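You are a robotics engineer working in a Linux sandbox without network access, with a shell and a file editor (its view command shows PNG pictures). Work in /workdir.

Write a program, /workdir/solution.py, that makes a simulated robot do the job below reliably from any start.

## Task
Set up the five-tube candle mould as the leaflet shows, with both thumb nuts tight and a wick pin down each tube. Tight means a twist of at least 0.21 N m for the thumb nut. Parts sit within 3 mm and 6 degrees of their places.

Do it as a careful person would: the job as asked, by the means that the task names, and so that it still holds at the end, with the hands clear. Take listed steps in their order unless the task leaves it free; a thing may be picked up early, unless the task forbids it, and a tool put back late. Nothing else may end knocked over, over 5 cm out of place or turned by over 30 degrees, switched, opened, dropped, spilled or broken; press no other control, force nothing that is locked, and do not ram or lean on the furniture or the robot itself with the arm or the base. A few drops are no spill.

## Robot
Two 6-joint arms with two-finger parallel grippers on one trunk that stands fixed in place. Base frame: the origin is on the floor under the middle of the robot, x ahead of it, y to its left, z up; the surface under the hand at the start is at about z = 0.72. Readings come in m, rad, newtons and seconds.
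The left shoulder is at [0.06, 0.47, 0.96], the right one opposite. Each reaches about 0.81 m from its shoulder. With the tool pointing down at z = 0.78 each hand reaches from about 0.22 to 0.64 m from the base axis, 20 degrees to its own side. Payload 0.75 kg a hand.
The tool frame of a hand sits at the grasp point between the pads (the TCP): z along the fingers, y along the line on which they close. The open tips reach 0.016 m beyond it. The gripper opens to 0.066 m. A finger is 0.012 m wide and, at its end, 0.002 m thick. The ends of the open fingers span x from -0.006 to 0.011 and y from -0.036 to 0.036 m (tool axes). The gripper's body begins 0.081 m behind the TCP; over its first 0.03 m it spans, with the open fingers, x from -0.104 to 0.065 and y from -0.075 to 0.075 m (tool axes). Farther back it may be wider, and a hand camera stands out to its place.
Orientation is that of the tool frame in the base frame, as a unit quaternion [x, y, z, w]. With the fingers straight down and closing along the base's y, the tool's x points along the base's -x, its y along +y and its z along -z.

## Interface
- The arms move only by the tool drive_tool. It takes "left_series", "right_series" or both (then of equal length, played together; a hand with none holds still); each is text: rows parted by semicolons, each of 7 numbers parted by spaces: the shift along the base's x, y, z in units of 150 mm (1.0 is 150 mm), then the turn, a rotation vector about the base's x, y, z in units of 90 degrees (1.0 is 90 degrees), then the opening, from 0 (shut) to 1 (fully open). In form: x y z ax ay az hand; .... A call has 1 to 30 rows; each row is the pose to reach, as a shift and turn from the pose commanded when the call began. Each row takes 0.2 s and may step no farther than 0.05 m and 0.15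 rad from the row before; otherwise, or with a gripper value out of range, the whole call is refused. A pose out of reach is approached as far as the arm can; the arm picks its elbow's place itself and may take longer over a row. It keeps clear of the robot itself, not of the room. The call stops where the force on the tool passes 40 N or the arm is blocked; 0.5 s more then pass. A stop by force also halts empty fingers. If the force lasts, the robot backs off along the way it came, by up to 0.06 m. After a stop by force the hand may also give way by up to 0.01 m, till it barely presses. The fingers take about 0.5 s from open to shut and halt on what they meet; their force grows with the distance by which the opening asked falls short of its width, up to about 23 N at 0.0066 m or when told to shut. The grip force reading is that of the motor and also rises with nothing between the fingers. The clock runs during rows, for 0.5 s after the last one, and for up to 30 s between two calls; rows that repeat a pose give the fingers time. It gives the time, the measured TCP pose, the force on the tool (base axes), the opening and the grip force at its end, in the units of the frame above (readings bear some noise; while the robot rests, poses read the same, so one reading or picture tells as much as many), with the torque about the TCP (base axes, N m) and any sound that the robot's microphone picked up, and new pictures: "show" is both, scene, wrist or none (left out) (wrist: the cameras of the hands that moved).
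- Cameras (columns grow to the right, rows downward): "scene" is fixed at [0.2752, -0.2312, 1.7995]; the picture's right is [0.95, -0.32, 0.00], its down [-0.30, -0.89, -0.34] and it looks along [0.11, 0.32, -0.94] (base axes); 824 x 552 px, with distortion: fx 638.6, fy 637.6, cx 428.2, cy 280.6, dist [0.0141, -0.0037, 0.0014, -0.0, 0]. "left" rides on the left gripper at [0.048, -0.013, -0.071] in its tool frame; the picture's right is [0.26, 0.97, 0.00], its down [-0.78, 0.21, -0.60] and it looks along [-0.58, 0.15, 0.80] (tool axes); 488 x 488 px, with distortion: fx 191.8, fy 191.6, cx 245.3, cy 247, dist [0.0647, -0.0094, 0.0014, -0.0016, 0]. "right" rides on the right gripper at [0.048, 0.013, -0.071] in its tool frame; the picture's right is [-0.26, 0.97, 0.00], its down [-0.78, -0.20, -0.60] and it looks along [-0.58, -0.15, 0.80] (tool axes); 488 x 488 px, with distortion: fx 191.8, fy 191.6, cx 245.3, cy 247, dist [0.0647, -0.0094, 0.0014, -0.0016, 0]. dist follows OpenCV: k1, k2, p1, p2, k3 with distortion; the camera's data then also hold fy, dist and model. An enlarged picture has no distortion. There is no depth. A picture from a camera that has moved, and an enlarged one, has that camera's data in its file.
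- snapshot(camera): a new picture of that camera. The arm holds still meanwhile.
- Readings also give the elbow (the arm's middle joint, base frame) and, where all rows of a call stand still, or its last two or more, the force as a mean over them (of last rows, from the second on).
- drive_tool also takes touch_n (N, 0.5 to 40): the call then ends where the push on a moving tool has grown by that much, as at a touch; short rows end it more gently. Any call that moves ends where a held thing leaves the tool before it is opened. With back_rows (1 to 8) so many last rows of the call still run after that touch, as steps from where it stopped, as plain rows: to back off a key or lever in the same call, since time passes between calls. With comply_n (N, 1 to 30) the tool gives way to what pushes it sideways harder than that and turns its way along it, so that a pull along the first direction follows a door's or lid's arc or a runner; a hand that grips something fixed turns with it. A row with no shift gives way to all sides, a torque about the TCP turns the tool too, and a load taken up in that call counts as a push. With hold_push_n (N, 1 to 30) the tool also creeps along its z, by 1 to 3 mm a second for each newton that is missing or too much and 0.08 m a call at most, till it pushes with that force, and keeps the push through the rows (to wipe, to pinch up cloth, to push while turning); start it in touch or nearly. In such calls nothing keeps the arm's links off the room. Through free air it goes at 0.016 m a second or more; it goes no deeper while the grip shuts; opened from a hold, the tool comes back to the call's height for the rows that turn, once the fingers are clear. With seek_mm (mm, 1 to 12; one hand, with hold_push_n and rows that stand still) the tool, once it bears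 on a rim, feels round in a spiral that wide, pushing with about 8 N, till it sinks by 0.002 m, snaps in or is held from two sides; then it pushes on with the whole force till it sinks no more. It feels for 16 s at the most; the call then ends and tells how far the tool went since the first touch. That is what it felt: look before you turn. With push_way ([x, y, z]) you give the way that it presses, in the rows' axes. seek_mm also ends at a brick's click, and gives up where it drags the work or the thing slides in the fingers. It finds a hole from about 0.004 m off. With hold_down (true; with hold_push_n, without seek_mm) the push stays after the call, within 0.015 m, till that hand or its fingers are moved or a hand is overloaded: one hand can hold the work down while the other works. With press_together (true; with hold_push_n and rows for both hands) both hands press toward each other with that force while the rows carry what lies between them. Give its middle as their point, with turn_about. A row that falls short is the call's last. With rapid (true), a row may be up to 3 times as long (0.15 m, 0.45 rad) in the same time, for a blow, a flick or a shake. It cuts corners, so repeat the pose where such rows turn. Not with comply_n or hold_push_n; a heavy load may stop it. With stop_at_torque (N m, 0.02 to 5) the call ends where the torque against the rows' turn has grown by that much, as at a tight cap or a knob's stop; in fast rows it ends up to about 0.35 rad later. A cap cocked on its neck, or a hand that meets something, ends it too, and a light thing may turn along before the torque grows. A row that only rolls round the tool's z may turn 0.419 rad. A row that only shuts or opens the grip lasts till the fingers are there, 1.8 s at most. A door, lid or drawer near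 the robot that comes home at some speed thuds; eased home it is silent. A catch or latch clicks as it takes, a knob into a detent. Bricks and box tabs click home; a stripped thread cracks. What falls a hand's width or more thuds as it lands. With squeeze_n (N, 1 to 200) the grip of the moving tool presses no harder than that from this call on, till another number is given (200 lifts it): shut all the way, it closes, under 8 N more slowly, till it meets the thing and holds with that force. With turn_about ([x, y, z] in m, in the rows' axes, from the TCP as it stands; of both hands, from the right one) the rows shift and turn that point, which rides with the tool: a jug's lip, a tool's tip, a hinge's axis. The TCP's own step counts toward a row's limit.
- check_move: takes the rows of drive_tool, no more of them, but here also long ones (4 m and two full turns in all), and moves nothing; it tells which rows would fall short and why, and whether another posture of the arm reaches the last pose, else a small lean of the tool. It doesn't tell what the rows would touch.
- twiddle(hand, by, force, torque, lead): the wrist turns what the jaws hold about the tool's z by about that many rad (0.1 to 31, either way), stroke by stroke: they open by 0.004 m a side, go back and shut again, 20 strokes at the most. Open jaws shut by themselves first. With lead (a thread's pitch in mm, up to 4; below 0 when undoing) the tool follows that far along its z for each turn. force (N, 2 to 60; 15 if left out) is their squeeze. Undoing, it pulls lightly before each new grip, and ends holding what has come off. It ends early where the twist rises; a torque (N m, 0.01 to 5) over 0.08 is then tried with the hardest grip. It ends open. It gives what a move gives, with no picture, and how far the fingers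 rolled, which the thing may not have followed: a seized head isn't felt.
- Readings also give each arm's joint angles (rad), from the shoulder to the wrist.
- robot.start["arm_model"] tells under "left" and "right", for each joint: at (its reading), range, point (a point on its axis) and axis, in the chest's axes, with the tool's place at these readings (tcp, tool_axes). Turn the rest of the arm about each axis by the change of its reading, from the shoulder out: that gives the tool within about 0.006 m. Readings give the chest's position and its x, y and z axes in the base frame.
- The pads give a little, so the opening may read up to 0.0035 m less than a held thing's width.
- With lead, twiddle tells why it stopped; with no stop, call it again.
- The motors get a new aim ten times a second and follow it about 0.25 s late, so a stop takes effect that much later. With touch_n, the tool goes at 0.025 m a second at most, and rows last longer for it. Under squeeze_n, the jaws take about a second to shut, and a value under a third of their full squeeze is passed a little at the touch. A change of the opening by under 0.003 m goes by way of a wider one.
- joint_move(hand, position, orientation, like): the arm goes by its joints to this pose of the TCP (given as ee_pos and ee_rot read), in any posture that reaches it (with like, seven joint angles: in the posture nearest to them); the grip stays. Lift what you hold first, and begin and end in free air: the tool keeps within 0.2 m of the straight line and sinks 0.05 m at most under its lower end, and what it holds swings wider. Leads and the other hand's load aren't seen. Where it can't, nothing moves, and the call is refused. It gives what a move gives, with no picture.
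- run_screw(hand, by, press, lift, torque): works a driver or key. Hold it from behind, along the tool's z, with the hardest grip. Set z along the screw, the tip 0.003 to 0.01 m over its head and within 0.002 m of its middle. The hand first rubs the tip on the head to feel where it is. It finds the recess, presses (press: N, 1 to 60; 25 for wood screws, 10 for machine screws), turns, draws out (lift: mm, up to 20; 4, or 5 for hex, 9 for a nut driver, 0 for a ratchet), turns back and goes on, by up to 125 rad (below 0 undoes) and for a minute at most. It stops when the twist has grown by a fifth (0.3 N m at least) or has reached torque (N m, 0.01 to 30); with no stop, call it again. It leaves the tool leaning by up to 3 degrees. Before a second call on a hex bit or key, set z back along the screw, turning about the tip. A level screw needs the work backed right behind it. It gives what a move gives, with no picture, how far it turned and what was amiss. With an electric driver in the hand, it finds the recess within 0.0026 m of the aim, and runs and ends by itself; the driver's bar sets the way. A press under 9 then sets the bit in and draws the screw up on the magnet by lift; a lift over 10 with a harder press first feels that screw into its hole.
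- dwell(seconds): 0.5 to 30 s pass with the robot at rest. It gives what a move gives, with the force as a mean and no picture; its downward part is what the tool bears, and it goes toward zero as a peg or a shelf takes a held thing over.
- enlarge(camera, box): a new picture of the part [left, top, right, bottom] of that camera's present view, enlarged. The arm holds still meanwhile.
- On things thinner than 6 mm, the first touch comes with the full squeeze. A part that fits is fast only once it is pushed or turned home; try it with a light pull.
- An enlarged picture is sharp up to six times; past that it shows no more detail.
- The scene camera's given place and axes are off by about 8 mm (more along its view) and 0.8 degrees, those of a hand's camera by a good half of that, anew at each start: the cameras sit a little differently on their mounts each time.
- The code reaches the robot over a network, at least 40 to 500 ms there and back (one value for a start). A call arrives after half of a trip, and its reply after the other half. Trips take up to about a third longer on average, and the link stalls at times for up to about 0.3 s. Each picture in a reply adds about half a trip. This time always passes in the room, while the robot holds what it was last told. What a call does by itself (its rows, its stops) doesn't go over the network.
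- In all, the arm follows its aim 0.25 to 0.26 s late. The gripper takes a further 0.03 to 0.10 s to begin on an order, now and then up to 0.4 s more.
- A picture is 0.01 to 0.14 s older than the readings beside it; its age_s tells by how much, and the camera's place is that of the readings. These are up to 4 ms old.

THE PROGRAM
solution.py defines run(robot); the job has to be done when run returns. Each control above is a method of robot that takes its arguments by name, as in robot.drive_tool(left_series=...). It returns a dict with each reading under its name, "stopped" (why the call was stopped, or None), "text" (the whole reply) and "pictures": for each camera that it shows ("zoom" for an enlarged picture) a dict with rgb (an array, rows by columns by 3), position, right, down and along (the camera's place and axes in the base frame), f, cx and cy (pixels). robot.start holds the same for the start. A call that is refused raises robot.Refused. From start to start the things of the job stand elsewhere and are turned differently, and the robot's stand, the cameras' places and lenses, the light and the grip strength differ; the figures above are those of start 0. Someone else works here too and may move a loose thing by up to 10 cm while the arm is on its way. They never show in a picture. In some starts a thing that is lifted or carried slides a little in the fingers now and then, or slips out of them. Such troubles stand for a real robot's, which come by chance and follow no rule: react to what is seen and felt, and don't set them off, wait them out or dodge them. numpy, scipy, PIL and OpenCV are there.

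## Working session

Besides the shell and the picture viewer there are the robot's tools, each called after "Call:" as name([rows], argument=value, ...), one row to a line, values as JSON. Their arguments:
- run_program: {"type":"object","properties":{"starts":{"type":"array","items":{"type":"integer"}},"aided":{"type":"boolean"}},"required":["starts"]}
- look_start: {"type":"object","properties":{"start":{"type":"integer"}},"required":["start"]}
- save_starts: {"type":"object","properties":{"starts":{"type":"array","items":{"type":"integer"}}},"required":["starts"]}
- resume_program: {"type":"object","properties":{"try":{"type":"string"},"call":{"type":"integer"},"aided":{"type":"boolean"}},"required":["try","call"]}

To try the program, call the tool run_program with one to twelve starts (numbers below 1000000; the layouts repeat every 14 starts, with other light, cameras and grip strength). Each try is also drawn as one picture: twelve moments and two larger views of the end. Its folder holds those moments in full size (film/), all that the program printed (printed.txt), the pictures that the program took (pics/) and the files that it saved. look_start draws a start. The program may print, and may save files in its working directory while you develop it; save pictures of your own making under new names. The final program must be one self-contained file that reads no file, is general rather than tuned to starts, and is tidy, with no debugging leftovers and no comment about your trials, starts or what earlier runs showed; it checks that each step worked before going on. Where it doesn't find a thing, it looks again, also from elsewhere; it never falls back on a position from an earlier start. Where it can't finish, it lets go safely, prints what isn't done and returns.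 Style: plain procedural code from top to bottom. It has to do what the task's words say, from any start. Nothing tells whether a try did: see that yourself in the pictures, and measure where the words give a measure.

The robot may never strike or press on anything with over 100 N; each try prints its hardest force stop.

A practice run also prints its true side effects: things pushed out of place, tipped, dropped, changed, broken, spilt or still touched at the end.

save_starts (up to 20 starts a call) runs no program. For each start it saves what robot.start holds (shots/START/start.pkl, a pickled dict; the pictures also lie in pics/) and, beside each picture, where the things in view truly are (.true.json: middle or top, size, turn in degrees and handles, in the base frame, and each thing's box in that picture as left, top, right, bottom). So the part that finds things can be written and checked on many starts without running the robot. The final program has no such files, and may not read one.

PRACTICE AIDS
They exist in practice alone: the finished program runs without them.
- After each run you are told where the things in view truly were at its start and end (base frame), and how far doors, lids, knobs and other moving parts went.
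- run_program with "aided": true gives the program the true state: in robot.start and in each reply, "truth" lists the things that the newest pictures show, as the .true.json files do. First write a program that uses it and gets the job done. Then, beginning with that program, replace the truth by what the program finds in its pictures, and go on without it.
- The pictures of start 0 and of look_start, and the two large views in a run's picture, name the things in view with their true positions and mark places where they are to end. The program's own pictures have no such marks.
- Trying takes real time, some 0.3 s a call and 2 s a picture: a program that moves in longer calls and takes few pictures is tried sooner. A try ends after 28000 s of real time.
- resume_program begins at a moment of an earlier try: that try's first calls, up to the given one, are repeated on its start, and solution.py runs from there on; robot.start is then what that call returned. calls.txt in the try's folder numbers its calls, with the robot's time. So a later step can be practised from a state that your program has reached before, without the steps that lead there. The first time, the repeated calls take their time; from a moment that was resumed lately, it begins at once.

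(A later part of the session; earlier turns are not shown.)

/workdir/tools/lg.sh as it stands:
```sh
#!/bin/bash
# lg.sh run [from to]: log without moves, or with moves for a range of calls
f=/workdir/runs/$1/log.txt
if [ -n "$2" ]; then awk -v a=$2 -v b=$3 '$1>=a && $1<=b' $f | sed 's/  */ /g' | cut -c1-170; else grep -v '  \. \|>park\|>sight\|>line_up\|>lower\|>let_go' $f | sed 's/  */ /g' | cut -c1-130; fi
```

```bash
cd /workdir && cat src/45_move.py src/70_plan.py
```

```text
# ---------------------------------------------------------------- moving
# The joints sag under the arm's weight and stick within a band about their command. Each arm keeps
# "aim", the motor angles it should now have, and "slack", the side of that band each joint is on.

def droop(hand, q):
    """How far each joint's command must lead against gravity, and half the width of its friction band."""
    elbow, wrist, tool = links(hand, np.vstack([q, q + 1e-4 * np.eye(6)]))
    energy = 9.81e-3 * (0.9 * elbow[:, 2, 3] + 0.41 * wrist[:, 2, 3] + 0.75 * (tool @ [-20, 0, -110, 1])[:, 2])
    load = (energy[1:] - energy[0]) / 1e-4
    return (np.array([0, 2.5 * load[1] - 2, -10.5, 12 * load[3], 11 * load[4], 0]) / 1000,
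            np.array([4, 2.5 + 1.25 * abs(load[1]), 5.2, 1.2, 0.8, 3]) / 1000)


def aimed_pose(hand):
    return forward(hand, ARM[hand]["aim"] + ARM[hand]["offset"])


def take_bearings(hand):
    """Reckon the next move from where the arm is read to be."""
    ARM[hand]["aim"] = read_joints(hand)


def drive(hand, path, **options):
    """Run through a series of joint angles. Gives why the robot stopped short, or None."""
    arm = ARM[hand]
    commands = []
    for q in np.vstack([arm["aim"], path - arm["offset"]]):
        arm["slack"] = np.clip(arm["slack"] + (q - arm["aim"]) / 0.0005, -1, 1)
        arm["aim"] = q
        lead, band = droop(hand, q)
        commands.append(forward(hand, q + lead + arm["slack"] * band))
    for first in range(0, len(path), 30):
        origin, rows = commands[first], []
        for T in commands[first + 1:first + 31]:
            row = np.r_[(T - origin)[:3, 3] / 150, to_vector(T @ inv(origin))[3:] / (np.pi / 2), arm["gap"] / FULL_GAP]
            rows.append(" ".join("%.6f" % v for v in row))
        stopped = call("drive_tool", **{hand + "_series": "; ".join(rows)}, **options)["stopped"]
        if arm["held"] and finger_gap(hand) < EMPTY_GAP:
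            thing, arm["held"] = arm["held"], None
            forget(thing)
            raise Trouble("the %s has left the fingers" % thing["kind"])
        if stopped:
            take_bearings(hand)
            return stopped
    return None


def eased(rows):
    """Fractions of a way that would take so many rows at full pace, with a gentle start and end."""
    n = int(np.ceil(rows + 1e-6))
    steps = np.r_[0.4, np.ones(n - 1), 0.5, 0.15] if n > 1 else np.ones(1)
    return np.cumsum(steps) / steps.sum()


def slide(hand, goal, pace, **options):
    """Move the tool in a straight line, pace mm a row."""
    start = aimed_pose(hand)
    way = to_vector(inv(start) @ goal)
    poses = [start @ to_pose(way * s) for s in eased(max(norm(way[:3]) / pace, norm(way[3:]) / 0.08))]
    return drive(hand, inverse(hand, np.array(poses)), **options)


def go(hand, goal, pace=25):
    """A straight move through free air."""
    for near_enough in (9, 18):
        take_bearings(hand)
        stopped = slide(hand, goal, pace)
        if stopped:
            raise Trouble("the %s arm was stopped: %s" % (hand, stopped))
        if norm((goal - tool_pose(hand))[:3, 3]) < near_enough:
            return
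    raise Trouble("the %s arm is held back" % hand)


def level_miss(tool, goal, points):
    return (apply(goal, points) - apply(tool, points))[:, :2]


def height_over(hand, goal, points):
    return (apply(tool_pose(hand), points) - apply(goal, points))[:, 2].mean()


def wrist_turn(hand, q, points, wanted):
    """The turn of the wrist joints alone that moves points of the tool sideways as wanted."""
    J = np.array([level_miss(forward(hand, q), T, points).ravel() for T in forward(hand, q + 1e-4 * np.eye(6)[3:])]) / 1e-4
    return np.r_[0, 0, 0, np.linalg.solve(J @ J.T + np.diag([400, 400, 4000]), J @ np.ravel(wanted))]


def step_down(hand, goal, points, height, within):
    """Sink to a height over the goal while the wrist, whose joints stick least, keeps points of the tool in line."""
    take_bearings(hand)
    q = joints(hand)
    miss = level_miss(forward(hand, q), goal, points)
    if norm(miss, axis=1).max() > within:
        q += 0.85 * wrist_turn(hand, q, points, miss)
    tool = forward(hand, q)
    drop = (apply(tool, points) - apply(goal, points))[:, 2].mean() - height
    return slide(hand, shift(z=0 if -2.4 < drop < 0.7 else -drop) @ tool, 4)


def way_out(tool):
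    """Upward within the plane between the fingers, for each tool pose."""
    way = UP - tool[..., 2:3, 1] * tool[..., :3, 1]
    return way / norm(way, axis=-1, keepdims=True)


def line_up(hand, goal, points, height, within, way=UP):
    """Come down to a height over the goal, with points of the tool straight over their places."""
    for back in (10, 5):
        go(hand, shift(*UP * height + way * back) @ goal, 8)
        if norm(level_miss(tool_pose(hand), goal, points).mean(0)) < 1.8:
            break
    bent = 0.0
    for i in range(30):
        miss = norm(level_miss(tool_pose(hand), goal, points), axis=1).max()
        above = height_over(hand, goal, points) - height
        if miss < within * (1 + i / 10) and -2.5 < above < 1.2 + i / 15:
            return
        step_down(hand, goal, points, height + np.clip(above, 0, min(miss, 2)) * (i < 4), 0.8 * within)
        bent = max(bent + (tool_pose(hand) - aimed_pose(hand))[2, 3] - 1, 0) * (above > 0)
        if bent > 9:
            break
    raise Trouble("the %s hand does not get to its place" % hand)


def wiggle(hand, points, radius):
    """Move points of the tool once round a small circle; the second of two lags, so that the part also swivels."""
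    take_bearings(hand)
    q = joints(hand)
    path = []
    for i, size in enumerate(radius * np.r_[0.5, np.ones(9), 0.5, 0]):
        angles = i * np.pi / 4 + radius * (1 + np.arange(len(points)))
        path.append(q + wrist_turn(hand, q, points, size * np.c_[np.cos(angles), np.sin(angles)]))
    return drive(hand, np.array(path))


def lower(hand, goal, points, floor=-8, guided=False):
    """Ease down to the goal, or to a floor over it, and wiggle where the part catches. Gives the height reached.

    The soft arm presses with about 1 N for each mm that it is bent. A guided part goes faster and is steered less.
    """
    height, bent, radius = height_over(hand, goal, points), 0.0, 1.5
    while height > floor and (bent < 4 or height > 2.2 and radius < 5):
        if bent < 4:
            step = 12 if guided and height > 25 and bent < 1.5 else min(4, 6 - bent, height - floor + 1.5)
            stopped = step_down(hand, goal, points, height - step, 0.7 + guided if bent < 1.5 else np.inf)
        else:
            step, stopped = 0, wiggle(hand, points, radius)
            radius += 0.7
        sunk = height - height_over(hand, goal, points)
        height, bent = height - sunk, max(bent + step - sunk, 0)
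        if sunk > 2.5:
            bent, radius = min(bent, max(step - sunk, 0)), 1.5
        bent = max(bent, WORLD["readings"][hand + "_contact_force"][2] - 7)
        if stopped:
            break
    return height


def grip(hand, gap, **options):
    """Set the fingers' opening, and give the opening that they reach."""
    arm = ARM[hand]
    arm["gap"] = min(gap, FULL_GAP)
    drive(hand, np.tile(arm["aim"] + arm["offset"], (2, 1)), **options)
    return finger_gap(hand)


def lowest(poses, gap, load=()):
    """Height over the table of the lowest point of a hand and its load, for each tool pose."""
    points = np.vstack(hand_pieces(gap) + [np.reshape(load, (-1, 3))])
    return (poses[..., 2, :3] @ points.T).min(-1) + poses[..., 2, 3] - WORLD["table"]


def raised(poses, gap, load=()):
    """The tool poses, lifted as far as needed to pass over everything on the table."""
    return shift(z=np.maximum(CLEAR_HEIGHT - lowest(poses, gap, load), 0)) @ poses


def load_points(hand):
    held = ARM[hand]["held"]
    return points_of(held["kind"], held["in_hand"]) if held else ()


def rise(hand):
    if ARM[hand]["gap"] == 0 and not ARM[hand]["held"]:
        grip(hand, max(finger_gap(hand), 12) + 10)
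    now = tool_pose(hand)
    goal = raised(now, ARM[hand]["gap"], load_points(hand))
    if goal[2, 3] > now[2, 3] + 6:
        go(hand, goal)


def travel(hand, goal):
    """Rise clear, and swing to the goal or to the clear pose straight above it."""
    ARM[hand]["parked"] = False
    rise(hand)
    take_bearings(hand)
    gap, load = ARM[hand]["gap"], load_points(hand)
    start, end = joints(hand), inverse(hand, raised(goal, gap, load))
    path = inverse(hand, raised(forward(hand, np.linspace(start, end, 60)), gap, load))
    path = np.vstack([start, np.clip(path, JOINT_LOW + ARM[hand]["offset"], JOINT_HIGH + ARM[hand]["offset"])])
    poses = forward(hand, path)
    steps = np.array([to_vector(D) for D in inv(poses[:-1]) @ poses[1:]])
    rows = np.r_[0, np.cumsum(np.maximum(norm(steps[:, :3], axis=1) / 28, norm(steps[:, 3:], axis=1) / 0.1))]
    at = eased(rows[-1]) * rows[-1]
    stopped = drive(hand, np.array([np.interp(at, rows, angles) for angles in path.T]).T)
    if stopped:
        raise Trouble("the %s arm was stopped: %s" % (hand, stopped))


def park(hand):
    """Fold the arm in, out of the scene camera's way; a loaded hand stays over the table."""
    if not ARM[hand]["parked"]:
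        if ARM[hand]["held"]:
            travel(hand, shift(280, -400 * SIDE[hand], 950) @ DOWN)
        else:
            travel(hand, shift(60, -200 * SIDE[hand], 1000) @ turn("z", SIDE[hand] * np.pi / 2) @ DOWN)
        ARM[hand]["parked"] = True


# ---------------------------------------------------------------- planning how to take and set a part
# For each part: where along the base it goes and at what height, how far it slides into its seat and how
# well it must be lined up for that, its width between the fingers, and the height at which the pads take it.

PARTS = {
    "seal": {"slots": SOCKETS, "seat": 10, "depth": 7, "play": 0.5, "width": 26, "hold": 15.5},
    "tube": {"slots": SOCKETS, "seat": 28, "depth": 12, "play": 0.5, "width": 24, "hold": 62},
    "trough": {"slots": (0,), "seat": 102.6, "depth": 45.5, "play": 0.7, "width": 48, "hold": 11},
    "bar": {"slots": (0,), "seat": 112.6, "depth": 35.5, "play": 0.7, "width": 18, "hold": 17},
    "nut": {"slots": POSTS, "seat": 134.6, "depth": 5.5, "play": 0.5, "width": 27.5, "hold": 9.5},
    "pin": {"slots": SOCKETS, "seat": 28.6, "depth": 106, "play": 0.9, "width": 13, "hold": 116},
}
THREAD, PITCH, TIGHT = 8.0, 1.25, 0.21
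PAD = np.array([3.0, 0.0, 10.0])
TAKE_ROOM, LEAVE_ROOM, NEAR_HOME = 14, 7, 3.2


def slot_pose(kind, slot):
    return base_pose() @ shift(slot, 0, PARTS[kind]["seat"])


def grasps(kind, centre=0):
    """Tool poses in the part's frame that take it, and how awkward each is. A pin's tip has to stay in view."""
    if COUNT[kind] == 1:
        rolls = range(-32, 33, 8) if kind == "bar" else range(-12, 13, 4)
        ways = [(x, 0, tilt, roll) for x in range(-80, 81, 20) for tilt in range(-42, 43, 7) for roll in rolls]
    else:
        tilts = range(-48, 7, 3) if kind == "pin" else range(-56, 57, 4)
        ways = [(0, higher, tilt, 0) for tilt in tilts for higher in ((0, 9) if kind in ("seal", "tube") else (0,))]
    x, higher, tilt, roll = np.array(ways, float).T
    height = PARTS[kind]["hold"] + higher + np.abs(tilt) / 30 + np.abs(roll) / 4 * (kind == "trough")
    poses = shift(x, 0, height) @ turn("x", roll * DEG) @ turn("y", tilt * DEG) @ DOWN @ shift(*-PAD)
    return poses, ((np.abs(x) - abs(centre)) / (18 if kind == "bar" else 12)) ** 2 + higher + (tilt / 20) ** 2 + np.abs(roll) / 4


def spins(kind):
    return turn("z", np.arange(0, 360, 180 if COUNT[kind] == 1 else 10) * DEG)


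def clearance(hand, tool, gap, things):
    """The gap between the hand or forearm at each tool pose and the things on the table."""
    pieces = hand_pieces(gap)
    solids, corners = [hull(piece) for piece in pieces], np.vstack(pieces)
    points = np.vstack([points_of(t["kind"], t["pose"]) for t in things])
    points = points[np.unique(points // 3, axis=0, return_index=True)[1]]
    points = points[points[:, 2] > WORLD["table"] + 5]
    tall = points[points[:, 2] > WORLD["table"] + 100]
    elbows, wrists, _ = links(hand, inverse(hand, tool))
    gaps = []
    for T, elbow, wrist in zip(tool, elbows[:, :3, 3], wrists[:, :3, 3]):
        local = apply(inv(T), points)
        local = local[(np.abs(local - [-19, 0, -92]) < [105, 95, 128]).all(1)]
        gap = min((local @ s[:, :3].T + s[:, 3]).max(1).min(initial=20) for s in solids)
        along = np.clip((tall - wrist) @ (elbow - wrist) / norm(elbow - wrist) ** 2, 0, 1)
        forearm = norm(tall - wrist - np.outer(along, elbow - wrist), axis=1).min() - 45
        body = apply(T, corners[corners[:, 2] < -65]) - [0, 0, WORLD["table"]]
        leaflet = (max(LEAFLET_X, T[0, 3] + 20) + 0.7 * body[:, 2] - body[:, 0]).min()
        stand = (apply(T, corners)[:, ::2] - STAND_EDGE).max(1).min()
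        gaps.append(min(gap, forearm, leaflet, stand, (body[:, 2].min() - 12) / 3))
    return np.array(gaps)


def pose_costs(hand, tool, kind, grasp, room, things, spare=1.0):
    """How bad each tool pose is for reach and clearance; infinite where it leaves less than spare mm.

    After repeated setbacks the costs are stirred, so that another way gets tried.
    """
    gap = PARTS[kind]["width"] + room
    high = raised(tool, gap, () if grasp is None else points_of(kind, inv(grasp)))
    q, q_high = inverse(hand, tool), inverse(hand, shift(z=10) @ high)
    reach = np.minimum(joint_room(hand, q), joint_room(hand, q_high))
    usable = (reach > 0.03 * spare) & (np.abs(q - q_high).max(1) < 1.5) & (lowest(tool, gap) > spare)
    costs = np.full(len(tool), np.inf)
    if usable.any():
        free = clearance(hand, tool[usable], gap, things)
        if np.abs(tool[:, 2, 1]).max() > 0.1:
            free = np.minimum(free, clearance(hand, (shift(*22 * way_out(tool).T) @ tool)[usable], gap, things))
        cramped = np.maximum(9 - free, 0) ** 2 / 6 + 8 * np.maximum(0.25 - reach[usable], 0)
        stretched = 6 * np.maximum(1 - q[usable, 2], 0) + 0.1 * np.abs(q[usable][:, [3, 5]]).sum(1)
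        costs[usable] = np.where(free > spare, cramped + stretched, np.inf)
    return costs + max(WORLD["setbacks"] - 1, 0) * WORLD["random"].uniform(0, 2, len(costs))


def plan(kind, source, target, things, centre=0):
    """The best way for one hand to carry a part, held near a centre along it, from one pose to another among these things."""
    best = {"cost": np.inf}
    poses, awkward = grasps(kind, centre)
    for i in np.argsort(awkward):
        for hand in HANDS:
            if awkward[i] < best["cost"]:
                take, leave = source @ spins(kind) @ poses[i], target @ spins(kind) @ poses[i]
                if (joint_room(hand, inverse(hand, leave)) > 0).any():
                    taking = pose_costs(hand, take, kind, poses[i], TAKE_ROOM, things)
                    taking[(inv(source) @ take)[:, 0, 3] * centre < -400] = np.inf
                    if awkward[i] + taking.min() < best["cost"]:
                        leaving = pose_costs(hand, shift(z=3) @ leave, kind, poses[i], LEAVE_ROOM, things)
                        cost = awkward[i] + taking.min() + leaving.min()
                        if cost < best["cost"]:
                            best = {"cost": cost, "hand": hand, "take": take[taking.argmin()]}
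    return best


def leave_pose(hand, target):
    """The best tool pose that sets the held part at the target, as it now lies in the fingers, or None."""
    thing = ARM[hand]["held"]
    grasp = inv(thing["in_hand"])
    tools = target @ spins(thing["kind"]) @ grasp
    costs = pose_costs(hand, shift(z=3) @ tools, thing["kind"], grasp, LEAVE_ROOM, besides(thing), -1.5)
    return tools[costs.argmin()] if costs.min() < np.inf else None


def plan_strokes(slot):
    """The hand, its grasp, and the angles from and to which it can best turn a nut; a stretched arm is unsteady."""
    best = (-np.inf,)
    for hand in HANDS:
        for grasp, awkward in zip(*grasps("nut")):
            grasp = shift(z=0.5) @ grasp @ shift(x=PAD[0])
            tools = slot_pose("nut", slot) @ spins("nut") @ grasp
            usable = pose_costs(hand, shift(z=4) @ tools, "nut", grasp, TAKE_ROOM, [t for t in THINGS if t["kind"] != "nut"]) < np.inf
            q = inverse(hand, tools)
            onward = usable & np.roll(usable, 1) & (np.abs(np.roll(q, 1, 0) - q).max(1) < 0.45)
            for start in np.flatnonzero(onward):
                steps = min(np.roll(onward[::-1], start + 1).argmin(), 28)
                merit = steps / (4 + awkward + 15 * max(0.95 - q[start, 2], 0))
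                if merit > best[0]:
                    best = (merit, hand, grasp, start * 10 * DEG, (start - steps) * 10 * DEG)
    if len(best) == 1:
        raise Trouble("no hand can turn the nut")
    return best[1:]


def free_spots(thing, hands, n):
    """Poses on bare table, well clear of other things, that the given hands reach most easily."""
    kind, step = thing["kind"], 5.0
    view, points = top_view(WORLD["overview"], WORLD["table"], step)
    inside = (points[..., 0] > 205) & (points[..., 0] < 630) & (np.abs(points[..., 1] - 40) < 460)
    tint = np.diff(np.log(view + 4.0), axis=2)
    bare = inside & (norm(tint - np.median(tint[inside], 0), axis=2) < 0.2) & (view.max(2) > 15)
    low, tall = bare.astype("u1"), np.ones(bare.shape, "u1")
    for other in besides(thing):
        corners = points_of(other["kind"], other["pose"])
        cells = cv2.convexHull(((corners - points[0, 0])[:, 1::-1] / step).round().astype("i4"))
        cv2.fillConvexPoly(tall if corners[:, 2].max() > WORLD["table"] + 60 else low, cells, 0)
    low, tall = (cv2.distanceTransform(mask, cv2.DIST_L2, 5) * step for mask in (low, tall))
    far = sum(np.maximum(np.abs(norm(points[..., :2] - ARM[hand]["shoulder"][:2], axis=2) - 410) - 110, 0) for hand in hands)
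    spots = []
    for yaw in np.arange(0, 180, 15 if COUNT[kind] == 1 else 180) * DEG:
        footprint = np.zeros((61, 61), "u1")
        cells = (points_of(kind, turn("z", yaw))[:, 1::-1] / step + 30).round().astype("i4")
        cv2.fillConvexPoly(footprint, cv2.convexHull(cells), 1)
        to_low, to_tall = cv2.erode(low, footprint), cv2.erode(tall, footprint)
        merit = np.minimum(to_low, 45) + np.minimum(to_tall, 60) + np.minimum(tall, 115) - far / 2
        merit = np.where(np.minimum(to_low, to_tall) >= 20, merit - norm(points - thing["pose"][:3, 3], axis=2) / 50, -1e3)
        for cell in map(tuple, np.argwhere((merit == maximum_filter(merit, 9)) & (merit > -1e3))):
            spots.append((merit[cell], shift(*points[cell]) @ turn("z", yaw)))
    return [pose for _, pose in sorted(spots, key=lambda spot: -spot[0])[:n]]


def open_slots(kind):
    taken = [t["slot"] for t in of_kind(kind)]
    return sorted((s for s in PARTS[kind]["slots"] if s not in taken), key=lambda s: slot_pose(kind, s)[1, 3])


def halts_for(thing, hands):
    """Places, each with its slot, where a part can be left for a while. A pin can only stand in a hole of the bar."""
    if thing["kind"] == "pin":
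        return [(slot_pose("pin", slot), slot) for slot in open_slots("pin")]
    return [(spot, None) for spot in free_spots(thing, hands, 8)]


def plan_halt(thing, target, later=()):
    """The best way to set a part down so that it can be taken from there to the target."""
    kind, best = thing["kind"], {"cost": np.inf}
    for spot, slot in halts_for(thing, {nearest_hand(thing["pose"]), nearest_hand(target)}):
        onward = plan(kind, spot, target, besides(thing) + list(later))["cost"]
        if onward < best["cost"]:
            first = plan(kind, thing["pose"], spot, besides(thing))
            if first["cost"] + onward < best["cost"]:
                best = dict(first, cost=first["cost"] + onward, spot=spot, slot=slot)
    return best


def in_the_way(thing):
    """The loose parts without which a hand would get at this one."""
    kind, pose = thing["kind"], thing["pose"]
    kept, movable, blocking = [], [], []
    for other in sorted(besides(thing), key=lambda t: -norm((t["pose"] - pose)[:2, 3])):
        near = norm(points_of(other["kind"], other["pose"]) - pose[:3, 3], axis=1).min() < 230
        (movable if near and other["slot"] is None and other["kind"] in PARTS else kept).append(other)
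    if plan(kind, pose, pose, kept)["cost"] < np.inf:
        for other in movable:
            (kept if plan(kind, pose, pose, kept + [other])["cost"] < np.inf else blocking).append(other)
    return blocking


def plan_drag(nut):
    """A pin, the way to take it, and the tool poses in which it hooks the nut and draws it to where a hand gets at it."""
    crowd = np.vstack([points_of(t["kind"], t["pose"]) for t in besides(nut)])[:, :2]
    for length in (60, 90, 120, 160):
        best = (np.inf,)
        for angle in np.arange(0, 360, 15) * DEG:
            steps = np.linspace(0, length, 8)
            path = shift(steps * np.cos(angle), steps * np.sin(angle)) @ upright(nut["pose"])
            if norm(crowd - path[1:, None, :2, 3], axis=2).min() < 22 or path[-1, 0, 3] > max(path[0, 0, 3] + 20, 640):
                continue
            onward = plan("nut", path[-1], path[-1], besides(nut))["cost"]
            for pin in loose("pin") if onward < min(best[0], 16) else ():
                way = plan("pin", pin["pose"], path[0], besides(pin))
                if way["cost"] < np.inf:
                    grasp = inv(pin["pose"]) @ way["take"]
                    tools = shift(z=3) @ path[:, None] @ spins("pin") @ grasp
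                    costs = np.max([pose_costs(way["hand"], row, "pin", grasp, 0, besides(pin)) for row in tools], 0)
                    if onward + way["cost"] + costs.min() < best[0]:
                        best = (onward + way["cost"] + costs.min(), pin, way, tools[[0, -1], costs.argmin()])
        if len(best) > 1:
            return best[1:]
    raise Trouble("no hand gets at the nut")


def fallen_grasps(thing):
    """The ways to pick up a fallen part: hand, tool pose in the part's frame and cost."""
    kind, gap = thing["kind"], PARTS[thing["kind"]]["width"] + TAKE_ROOM
    rest, _, holds = RESTS[kind][thing["rest"]]
    yaws = range(0, 360, 30 if COUNT[kind] > 1 and rest[2, 2] < -0.5 else 180)
    x, z, yaw, roll, tilt = np.array([(*hold, yaw, roll, tilt) for hold in holds for yaw in yaws
                                      for roll in range(-32, 33, 8) for tilt in range(-48, 49, 8)], float).T
    tools = thing["pose"] @ inv(rest) @ shift(x, 0, z) @ turn("z", yaw * DEG)
    tools = tools @ turn("x", roll * DEG) @ turn("y", tilt * DEG) @ DOWN @ shift(*-PAD)
    lift = np.maximum(1.1 - lowest(tools, gap), 0)
    usable = lift < 4.5
    tools, awkward = (shift(z=lift) @ tools)[usable], (lift + np.abs(roll) / 3 + (x / 45) ** 2)[usable]
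    return [(hand, inv(thing["pose"]) @ tool, cost) for hand in HANDS for tool, cost in
            zip(tools, awkward + pose_costs(hand, tools, kind, None, TAKE_ROOM, besides(thing))) if cost < np.inf]


def hands_apart(first, second, gap):
    """The least gap between two hands at these tool poses while either backs off."""
    pieces = [np.array(piece) for piece in hand_pieces(gap)]
    points = np.vstack([np.linspace(piece[:, None], piece[None], 12).reshape(-1, 3) for piece in pieces])
    points = points[np.unique(points // 2, axis=0, return_index=True)[1]]
    poses = [inv(first @ shift(z=-a)) @ second @ shift(z=-b) for a, b in ((0, 0), (0, 20), (0, 45), (20, 0), (45, 0))]
    points = np.vstack([apply(T, points) for T in poses + [inv(poses[0])]])
    return min((points @ s[:, :3].T + s[:, 3]).max(1).min() for s in map(hull, pieces))


def stand_off(hand, tool):
    return shift(y=-130 * SIDE[hand]) @ tool


def meeting_poses(kind, left, right):
    """Poses in the air in which the hands may hold a part with these two grasps, and the joints' room in each."""
    up = -(left + right)[:3, 2]
    ahead = np.cross(((left - right) @ [0, 0, -200, 1])[:3], up)
    between = shift(*(left + right)[:3, 3] / 2)
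    between[:3, :3] = np.transpose([axis / norm(axis) for axis in (ahead, np.cross(up, ahead), up)])
    x, y, z, yaw, pitch, roll = WORLD["random"].uniform((260, -80, 200, -1, -0.9, -0.4), (520, 80, 440, 1, 0.3, 0.4), (1500, 6)).T
    poses = shift(x, y, WORLD["table"] + z) @ turn("z", yaw) @ turn("y", pitch) @ turn("x", roll) @ inv(between)
    room = np.ones(len(poses))
    for hand, grasp in zip(HANDS, (left, right)):
        tools = np.array([poses @ grasp, poses @ grasp @ shift(z=-50)])
        q = inverse(hand, np.concatenate([tools, stand_off(hand, tools)]))
        fine = (np.ptp(q, axis=0).max(1) < 1) & (lowest(tools, FULL_GAP, points_of(kind, inv(grasp))).min(0) > CLEAR_HEIGHT)
        room = np.minimum(room, np.where(fine, joint_room(hand, q).min(0), -1))
    return poses, room


def plan_pass(thing):
    """How one hand picks up a fallen part, and where and how the other takes it over to set it upright."""
    kind, best = thing["kind"], {"cost": np.inf}
    givings, (poses, awkward) = fallen_grasps(thing), grasps(kind)
    halts, leavings = {hand: halts_for(thing, {hand, nearest_hand(base_pose())}) for hand in HANDS}, {}
    if not givings:
        return best
    odds = np.exp(-np.array([cost for _, _, cost in givings]) / 3), np.exp(-awkward / 3)
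    for i, j in zip(*(WORLD["random"].choice(len(p), 600, p=p / p.sum()) for p in odds)):
        giver, given, cost = givings[i]
        taker, taken = HANDS[giver == "left"], WORLD["random"].choice(spins(kind)) @ poses[j]
        cost += awkward[j]
        if cost < best["cost"] and -0.65 < given[:3, 2] @ taken[:3, 2] < 0.6:
            if (taker, j) not in leavings:
                leavings[taker, j] = [pose_costs(taker, shift(z=3) @ spot @ spins(kind) @ poses[j], kind, poses[j], LEAVE_ROOM,
                                                 besides(thing)).min() for spot, _ in halts[taker]] + [np.inf]
            apart = hands_apart(given, taken, PARTS[kind]["width"] + TAKE_ROOM)
            cost += min(leavings[taker, j]) + max(22 - apart, 0) / 2
            if cost < best["cost"] and apart > 3:
                meetings, room = meeting_poses(kind, *((given, taken) if giver == "left" else (taken, given)))
                cost += 25 * max(0.3 - room.max(), 0)
                if cost < best["cost"] and room.max() > 0.05:
                    spot, slot = halts[taker][np.argmin(leavings[taker, j])]
                    best = {"cost": cost, "giver": giver, "given": given, "hand": taker, "taken": taken,
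                            "meeting": meetings[room.argmax()], "spot": spot, "slot": slot}
    return best
```

```bash
cd /workdir && tools/lg.sh 023_start65 | head -90; cat tools/dev.py
```

```text
 0 0.0 >calibrate
 13 18.7 fit f001 score 0.69 n 530 d [-4.6 9. -9.6 1.9 1.1 1.7]
 14 18.7 fit f002 score 0.85 n 100 d [-8.8 5. 1.9 0. -0.1 -0.1]
 16 24.0 fit f003 score 0.67 n 484 d [ 1.5 2.9 0.5 0. -0.4 0.1]
 17 24.0 fit f004 score 0.75 n 100 d [-0.1 0. 0.1 -0. -0.1 -0. ]
 19 27.6 fit f005 score 0.73 n 467 d [-0.9 0.5 -0.9 0. 0.3 -0. ]
 20 27.6 fit f006 score 0.81 n 100 d [-0. 0. -0. 0. -0.1 -0. ]
 22 32.7 fit f007 score 0.69 n 493 d [-1.3 -2.2 2.9 -0.2 0.2 0.1]
 24 37.6 fit f008 score 0.73 n 290 d [-0.5 -1.6 0.2 -0.2 0. -0.1]
 27 46.2 fit f009 score 0.63 n 474 d [-0.8 -0.8 0.4 0. 0.1 0.1]
 29 50.3 fit f010 score 0.74 n 398 d [-0.1 -0.3 0.5 0.1 0.3 -0.2]
 33 63.9 fit f011 score 0.68 n 501 d [ 7. 12.3 -4.6 1. -2.7 -2.3]
 34 63.9 fit f012 score 0.76 n 100 d [ 0.3 0.9 3.3 0.1 -0.2 -0.2]
 36 68.8 fit f013 score 0.75 n 383 d [-0.1 1.9 0.6 0.2 0. 0.3]
 37 68.8 fit f014 score 0.81 n 100 d [ 0. -0. -0.1 0. -0.2 -0.1]
 39 76.3 fit f015 score 0.67 n 486 d [ 1.6 0.6 1.5 0.4 -0.5 0.4]
 40 76.3 fit f016 score 0.85 n 100 d [-0. -0. 0.1 -0. -0.1 -0.1]
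 42 80.9 fit f017 score 0.71 n 480 d [-2.5 -0.4 -1.3 -0.1 0.2 0.2]
 44 86.0 fit f018 score 0.70 n 484 d [-1.1 -0.4 -0.4 -0. 0.1 0.2]
 46 90.7 fit f019 score 0.77 n 457 d [ 0.2 -0.8 1.4 -0.3 -0.1 -0. ]
 48 98.4 fit f020 score 0.75 n 503 d [ 0.3 1.3 -0.4 0.3 -0.3 0.1]
 51 108.1 fit f021 score 0.74 n 534 d [ 9. -7.7 -3.4 -0.3 -0.1 1.1]
 51 108.1 >survey
 60 108.1 >find_mould {}
 60 108.1 STOCK gone new missing []
 60 108.1 SET ba0.73/534
 60 108.1 STEP seal
 60 108.1 >take left seal@[467. 161. 719.] [466.3 161.5 745.2]/20
 63 131.2 fit f022 score 0.76 n 132 d [ 1.7 -0.5 0.3 -0. 0. -0. ]
 65 132.8 fit f023 score 0.76 n 131 d [-0.2 -0. 0.1 -0. 0. 0. ]
 71 139.7 fit f024 score 0.79 n 100 d [-0. 0.5 -0.4 -0. 0.1 0. ]
 71 139.7 fit f025 score 0.78 n 100 d [0.2 0.5 4.4 0.1 0.3 0. ]
 71 139.7 fit f026 score 0.17 n 123 d [-1.8 1.4 -3.2 -1.9 -2.5 0. ]
 71 139.7 fit f027 score 0.78 n 100 d [-0.1 0.5 -5.2 -0.1 -0.1 0. ]
 71 139.7 >set_in left 0
 74 145.3 fit f028 score 0.80 n 102 d [-0. 0.1 0. 0. -0.1 0. ]
 74 145.3 fit f029 score 0.80 n 102 d [ 0.1 0. 4.9 0.1 -0. -0. ]
 74 145.3 fit f030 score 0.17 n 115 d [ 0.1 0.1 -0.2 -0.7 -0.8 0. ]
 74 145.3 fit f031 score 0.79 n 101 d [-0.1 0.1 -4.9 -0. -0.2 0. ]
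 76 148.0 fit f032 score 0.63 n 182 d [-0.3 -0. 0.1 0. -0. -0. ]
 77 148.0 fit f033 score 0.74 n 98 d [ 0.1 -0. -0.2 0.1 0.2 -0. ]
 77 148.0 fit f034 score 0.73 n 99 d [ 0.3 -0.1 4.6 0.2 0.5 -0. ]
 77 148.0 fit f035 score 0.18 n 114 d [ 0.6 -0.4 -0.2 -1.2 -1.3 0. ]
 77 148.0 fit f036 score 0.73 n 97 d [-0.1 0.1 -4.9 -0. -0. 0. ]
 84 157.8 <lower -0.76
 87 161.7 >check_seat left seal@[353. -72. 728.] 0
 88 161.7 fit f037 score 0.79 n 100 d [-0.8 -0.4 0.2 0.1 -0. -0. ]
 88 161.7 STEP seal
 88 161.7 >take left seal@[463. 279. 719.] [468.7 277.1 743.7]/16
 92 171.4 fit f038 score 0.66 n 142 d [ 1.7 0.1 -0.6 0.1 0. 0. ]
 94 173.1 fit f039 score 0.59 n 136 d [-0.1 -0.3 0.1 -0. -0. -0. ]
 100 179.8 fit f040 score 0.66 n 100 d [ 0.2 0.3 0.3 -0.4 0.1 0. ]
 100 179.8 fit f041 score 0.48 n 100 d [ 0.5 0.5 2.9 -0. 0.6 0. ]
 100 179.8 fit f042 score 0.20 n 99 d [ 1.8 -0.2 1.1 0.4 1.6 0. ]
 100 179.8 fit f043 score 0.48 n 99 d [-0.2 0. -2.1 -0.2 -0.6 -0. ]
 100 179.8 >set_in left 80
 103 188.1 fit f044 score 0.71 n 94 d [0. 0. 0. 0.1 0.1 0. ]
 103 188.1 fit f045 score 0.69 n 95 d [0.1 0.1 4.6 0.2 0.2 0. ]
 103 188.1 fit f046 score 0.32 n 99 d [1.1 0.7 3.2 0.4 0.4 0.1]
 103 188.1 fit f047 score 0.54 n 95 d [-0.4 -0.3 -2.7 -0.1 -0.4 -0. ]
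 105 190.9 fit f048 score 0.66 n 125 d [ 1.1 1.2 -0.4 -0.1 0. -0.3]
 106 190.9 fit f049 score 0.72 n 94 d [-0. 0. 0. 0. -0. -0.]
 106 190.9 fit f050 score 0.51 n 96 d [0.4 0.3 2.6 0.2 0.5 0. ]
 106 190.9 fit f051 score 0.27 n 94 d [1.4 0.3 1.7 0.8 1.3 0. ]
 106 190.9 fit f052 score 0.55 n 96 d [-0.4 -0.2 -2.5 -0.1 -0.5 -0. ]
 113 200.0 <lower -0.04
 116 203.9 >check_seat left seal@[352. 8. 729.] 80
 117 203.9 fit f053 score 0.72 n 111 d [ 0.1 -1.5 -0.3 0. 0.2 0. ]
 117 203.9 STEP seal
 117 203.9 >take left seal@[396. 161. 719.] [396.4 162.6 745.7]/28
 121 212.5 fit f054 score 0.69 n 131 d [ 0.7 0.1 -0.2 0.1 0.1 0. ]
 123 214.1 fit f055 score 0.70 n 131 d [ 0.1 -0. -0.1 0. 0. 0. ]
 130 221.6 fit f056 score 0.70 n 100 d [0.5 0.2 0.2 0.1 0.1 0. ]
 130 221.6 fit f057 score 0.70 n 99 d [0.4 0. 5.1 0.2 0.1 0. ]
 130 221.6 fit f058 score 0.09 n 103 d [ 0.2 -0.4 2.8 -0.3 -0.1 0. ]
 130 221.6 fit f059 score 0.69 n 101 d [ 0.6 0.3 -4.7 -0.1 0.1 0. ]
 130 221.6 >set_in left -40
 133 227.4 fit f060 score 0.79 n 100 d [ 0.3 0.3 -2.4 -0.1 -0.7 -0. ]
 133 227.4 fit f061 score 0.79 n 100 d [ 0.3 0.2 2.5 0. -0.7 0. ]
 133 227.4 fit f062 score 0.76 n 100 d [ 0.3 -0. 7.3 0.4 -0.7 0. ]
 133 227.4 fit f063 score 0.29 n 101 d [ 0.5 3.2 -4.7 0.9 -0.6 0. ]
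 135 230.1 fit f064 score 0.60 n 256 d [-0.9 -0.7 0.2 -0. -0. 0.3]
 136 230.1 fit f065 score 0.76 n 104 d [ 0. -0.2 -0.2 0.3 -0.1 0. ]
 136 230.1 fit f066 score 0.76 n 104 d [ 0.1 -0.3 4.7 0.4 -0.1 0. ]
 136 230.1 fit f067 score 0.18 n 115 d [ 0. -0.5 2.3 -0.6 0.2 0. ]
 136 230.1 fit f068 score 0.76 n 104 d [-0. -0.1 -5.1 0.1 -0.1 -0. ]
 143 239.1 <lower 0.14
 146 243.0 >check_seat left seal@[ 353. -112. 729.] -40
 147 243.0 fit f069 score 0.77 n 100 d [-0.8 0.7 -0.3 -0.1 -0.7 0. ]
 147 243.0 STEP seal


# ================================================================ DEV ONLY
import time, pickle, traceback, os
np.set_printoptions(precision=2, suppress=True, linewidth=220)
cv2.setNumThreads(1)
DEV = dict(n=0, calls=0, log=None, last=None, depth=0)
_print = print
def log(*a):
    DEV['log'].write('%4d %6.1f ' % (DEV['calls'], WORLD.get('readings', {}).get('t', 0)) + '  ' * DEV['depth'] + ' '.join(str(x) for x in a) + '\n'); DEV['log'].flush()
def print(*a):
    log('PRINT', *a); _print(*(str(x)[:100] for x in a))
def v6(T): return to_vector(T) * [1, 1, 1, 57.3, 57.3, 57.3]
def brief(x):
    if isinstance(x, dict) and 'kind' in x: return '%s@%s' % (x['kind'], x['pose'][:3, 3].round(0))
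    if isinstance(x, np.ndarray) and x.shape == (4, 4): return '%s/%.0f' % (x[:3, 3].round(1), min(lean_of(x), np.pi - lean_of(x)) / DEG)
    if isinstance(x, dict): return '{%s}' % ' '.join('%s=%s' % (k, brief(v)) for k, v in x.items() if k in ('cost', 'hand', 'spot', 'score'))
    if isinstance(x, float): return '%.2f' % x
    if isinstance(x, (list, tuple, np.ndarray)) and len(x) > 6: return '[%d]' % len(x)
    if isinstance(x, (list, tuple)): return '(%s)' % ' '.join(map(brief, x))
    return str(x)
def traced(name):
    f = globals().get(name)
    if f is None: return
    def g(*a, **k):
        log('>' + name, *map(brief, a)); DEV['depth'] += 1
        try: r = f(*a, **k)
        finally: DEV['depth'] -= 1
        if r is not None: log('<' + name, brief(r))
        return r
    globals()[name] = g
_call = call
def call(control, **k):
    r = _call(control, **k); DEV['calls'] += 1
    if control == 'snapshot' and r.get('truth'): DEV['truth'] = r['truth']
    if control in ('drive_tool', 'twiddle', 'dwell'):
        h = k.get('hand') or ('left' if 'left_series' in k else 'right' if 'right_series' in k else DEV.get('h', 'left')); DEV['h'] = h
        A, T = aimed_pose(h), tool_pose(h)
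        snd = [l for l in r['text'].replace('. ', '\n').split('\n') if any(w in l.lower() for w in ('sound', 'click', 'thud', 'crack', 'heard'))]
        log('  .', control[:2], h[0], T[:3, 3].round(1), 'e', (T - A)[:3, 3].round(1), v6(T @ inv(A))[3:].round(1), 'F', np.array(r[h + '_contact_force']).round(0), 'Mz', r[h + '_moment'][2], 'g %.1f' % finger_gap(h), 'f %.0f' % r[h + '_finger_force'], r['stopped'] or '', *snd)
    return r
_fit = fit
def fit(pics, form, prior, cov, others=(), draws=24):
    r = _fit(pics, form, prior, cov, others, draws); pic = pics[0]
    if pic['rgb'].shape[1] < 900 and r['count'] > 11:
        DEV['n'] += 1; z = 1.5
        im = cv2.resize(pic['rgb'][..., ::-1], None, fx=z, fy=z, interpolation=cv2.INTER_CUBIC)
        for u in project(pic, apply(r['pose'], visible_edges(pic, form, r['pose'], others)[:, :3])):
            cv2.circle(im, tuple(int(v) for v in np.round(((u + .5) * z - .5) * 16)), 12, (0, 255, 255), -1, cv2.LINE_AA, 4)
        cv2.putText(im, '%d %.2f' % (DEV['n'], r['score']), (4, 26), 0, .9, (255, 0, 255), 2)
        cv2.imwrite('f%03d.jpg' % DEV['n'], im, [1, 85])
        pickle.dump(dict(pic={k: v for k, v in pic.items() if k != 'smooth'}, form=form, prior=prior, cov=cov, others=list(others), draws=draws, result=r), DEV['fits'])
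        log('  fit f%03d score %.2f n %d d' % (DEV['n'], r['score'], r['count']), v6(inv(prior) @ r['pose']).round(1))
    return r
for _n in 'calibrate survey take set_in set_down sight_seat line_up lower let_go sight_held sight_mould plan_halt screw_down lay_ready park check_seat push_home plan_strokes put_down look_closer drag_out make_room in_the_way find_mould stand_up plan_pass locate take_over pass_over lower_deep straighten'.split(): traced(_n)
_fit_one = fit_one
def fit_one(*a):
    pickle.dump(dict(ARM=ARM, THINGS=THINGS, WORLD={k: v for k, v in WORLD.items() if k not in ('robot', 'readings', 'overview')}), open('state%04d.pkl' % DEV['calls'], 'wb'))
    log('STEP', *a)
    return _fit_one(*a)
_take_stock = take_stock
def take_stock(pic, *a):
    before = {id(t) for t in THINGS}; keep = list(THINGS); _take_stock(pic, *a)
    log('STOCK gone', *[brief(t) for t in keep if id(t) not in map(id, THINGS)], 'new', *[brief(t) + '/%.0f' % (lean_of(t['pose']) / DEG) for t in THINGS if id(t) not in before and len(before) > 1], 'missing', missing())
    if pic['rgb'].shape[1] > 900:
        cv2.imwrite('o%04d.jpg' % DEV['calls'], pic['rgb'][..., ::-1], [1, 92])
        pickle.dump(({k: v for k, v in pic.items() if k != 'smooth'}, keep, WORLD['table']), open('o%04d.pkl' % DEV['calls'], 'wb'))
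        log('SET', *['%s%.2f/%d' % (t['kind'][:2], f['score'], f['count']) for t in THINGS if t['slot'] is not None for f in [_fit([pic], SHAPES[t['kind']], t['pose'], spread(1, 1, .5, .3, .3, 8 if t['kind'] == 'nut' else .3), besides(t), 6)]])
_run = run
def run(robot):
    DEV.update(log=open('log.txt', 'w'), fits=open('fits.pkl', 'wb'), n=0, calls=0, depth=0); t0 = time.time()
    try: globals().get('main', _run)(robot)
    except Exception: log(traceback.format_exc()); _print(traceback.format_exc()[-400:])
    for h in HANDS: log('CAL', h, ARM[h]['offset'] / DEG, v6(ARM[h]['remount']))
    for t in THINGS: log('THING', t['kind'], t['slot'], v6(t['pose']).round(1), v6(t['seat']).round(1) if t['slot'] is not None else '')
    call('snapshot', camera='scene')
    for u in DEV.get('truth', ()): log('TRUE', u['name'], u.get('centre'), u.get('yaw'), u.get('tilt'))
    _print('real %.0f cpu %.0f sim %.0f' % (time.time() - t0, time.process_time(), WORLD['readings']['t'])); DEV['fits'].close()
def restore(robot, run, n):
    st = pickle.load(open('/workdir/runs/%s/state%04d.pkl' % (run, n), 'rb'))
    ARM.update(st['ARM']); THINGS[:] = st['THINGS']; WORLD.update(st['WORLD']); WORLD.update(robot=robot, readings=dict(robot.start))
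    if 'lenses' not in st: st['lenses'] = {c: robot.snapshot(camera=c)['pictures'][c] for c in ('scene', 'left', 'right')}; DEV['calls'] += 3
    robot.start['pictures'] = st['lenses']
    for h in HANDS: take_bearings(h)
def load_fit(run, n):
    f = open('/workdir/runs/%s/fits.pkl' % run, 'rb')
    for i in range(n): d = pickle.load(f)
    return d
```

```bash
cd /workdir && tools/lg.sh 023_start65 | awk '$1>=147 && $1<=520' | grep -A1 -E "STEP|PRINT|check_seat|<lower|SET|STOCK|set_in" | grep -v '^--' | grep -vE "fit f[0-9]+ .*XXX" | cut -c1-120 | head -90
```

```text
 147 243.0 STEP seal
 147 243.0 >take left seal@[662. 204. 719.] [659.7 204.8 745.8]/32
 158 260.0 >set_in left 40
 161 266.7 fit f076 score 0.74 n 103 d [ 0.1 0. -0.2 -0. 0.5 0. ]
 177 289.4 <lower -0.45
 180 293.3 >check_seat left seal@[352. -31. 729.] 40
 181 293.3 fit f085 score 0.78 n 100 d [-0.1 -0.2 0.1 0. 0.2 -0. ]
 181 293.3 STEP seal
 181 293.3 >take left seal@[335. 141. 719.] [338.3 141.6 745.2]/36
 194 314.8 >set_in left -80
 197 322.0 fit f092 score 0.71 n 101 d [ 0. -0. -0.3 0.2 -0.4 -0. ]
 216 351.9 <lower -0.22
 220 357.2 >check_seat left seal@[ 354. -153. 729.] -80
 221 357.2 fit f101 score 0.78 n 100 d [ 0.3 1.2 -0.5 -0.1 0.1 -0. ]
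 232 363.9 STOCK gone new missing []
 232 363.9 SET ba0.70/457 se0.73/108 se0.73/110 se0.75/114 se0.74/114 se0.74/114
 232 363.9 >lay_ready
 232 363.9 STEP tube
 232 363.9 >take left tube@[405. 302. 718.] [407.1 301.3 790.8]/4
 243 384.6 >set_in left 80
 246 390.7 fit f108 score 0.67 n 119 d [-0.1 -0. 0. -0. 0. 0. ]
 263 417.9 <lower 7.04
 266 420.6 fit f117 score 0.57 n 291 d [-0.2 -0.2 -0.3 -0.1 -0. -0. ]
 287 449.8 <lower 9.05
 291 453.5 fit f122 score 0.53 n 360 d [-0.3 0.2 0.1 -0.1 0. -0. ]
 315 487.1 <lower 4.57
 317 490.3 PRINT Setback: the tube does not go in
 317 490.3 >survey
 328 496.4 STOCK gone new missing []
 328 496.4 SET ba0.68/457 se0.24/108 se0.73/110 se0.74/114 se0.74/114 se0.74/114
 328 496.4 >put_down left
 336 516.1 <lower -0.60
 339 520.0 >lay_ready
 339 520.0 STEP tube
 339 520.0 >take left tube@[564. 299. 719.] [566. 297.9 790.9]/4
 350 539.8 >set_in left 80
 353 546.2 fit f137 score 0.64 n 119 d [-0. -0. 0.1 -0.1 -0. 0. ]
 368 574.6 <lower 6.05
 372 578.3 fit f146 score 0.55 n 290 d [-0.1 -0.2 -0. -0.1 -0. 0.1]
 385 602.5 <lower 7.15
 388 604.8 fit f151 score 0.54 n 303 d [-0.5 0.4 0.5 -0. 0. -0.1]
 402 628.4 <lower 9.89
 403 630.0 PRINT Setback: the tube does not go in
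 403 630.0 >survey
 414 636.3 STOCK gone new missing []
 414 636.3 SET ba0.69/457 se0.23/108 se0.73/110 se0.74/114 se0.74/114 se0.74/114
 414 636.3 >put_down left
 422 655.5 <lower 0.12
 425 659.4 >lay_ready
 425 659.4 STEP tube
 425 659.4 >take right tube@[240. 14. 719.] [236.7 14.7 790.6]/0
 438 681.2 >set_in right -40
 441 687.9 fit f166 score 0.71 n 129 d [ 0.1 0. -0.2 0.1 -0.1 0. ]
 455 703.3 <lower -0.58
 458 707.2 >check_seat right tube@[ 354. -112. 746.] -40
 459 707.2 fit f175 score 0.72 n 128 d [0.1 0.9 0.5 0.1 0.1 0. ]
 459 707.2 STEP tube
 459 707.2 >take left tube@[527. 247. 719.] [529.9 246. 790.8]/0
 471 727.3 >set_in left 80
 474 733.3 fit f182 score 0.71 n 120 d [-0.1 -0.1 0. -0.1 0.1 -0. ]
 493 762.1 <lower 6.98
 496 764.4 fit f191 score 0.63 n 304 d [-0.2 -0.1 -0. -0.1 -0. -0. ]
 511 789.2 <lower 6.96
 514 791.5 fit f196 score 0.60 n 333 d [ 0. 0.1 -0.1 -0.1 -0. -0.1]
```

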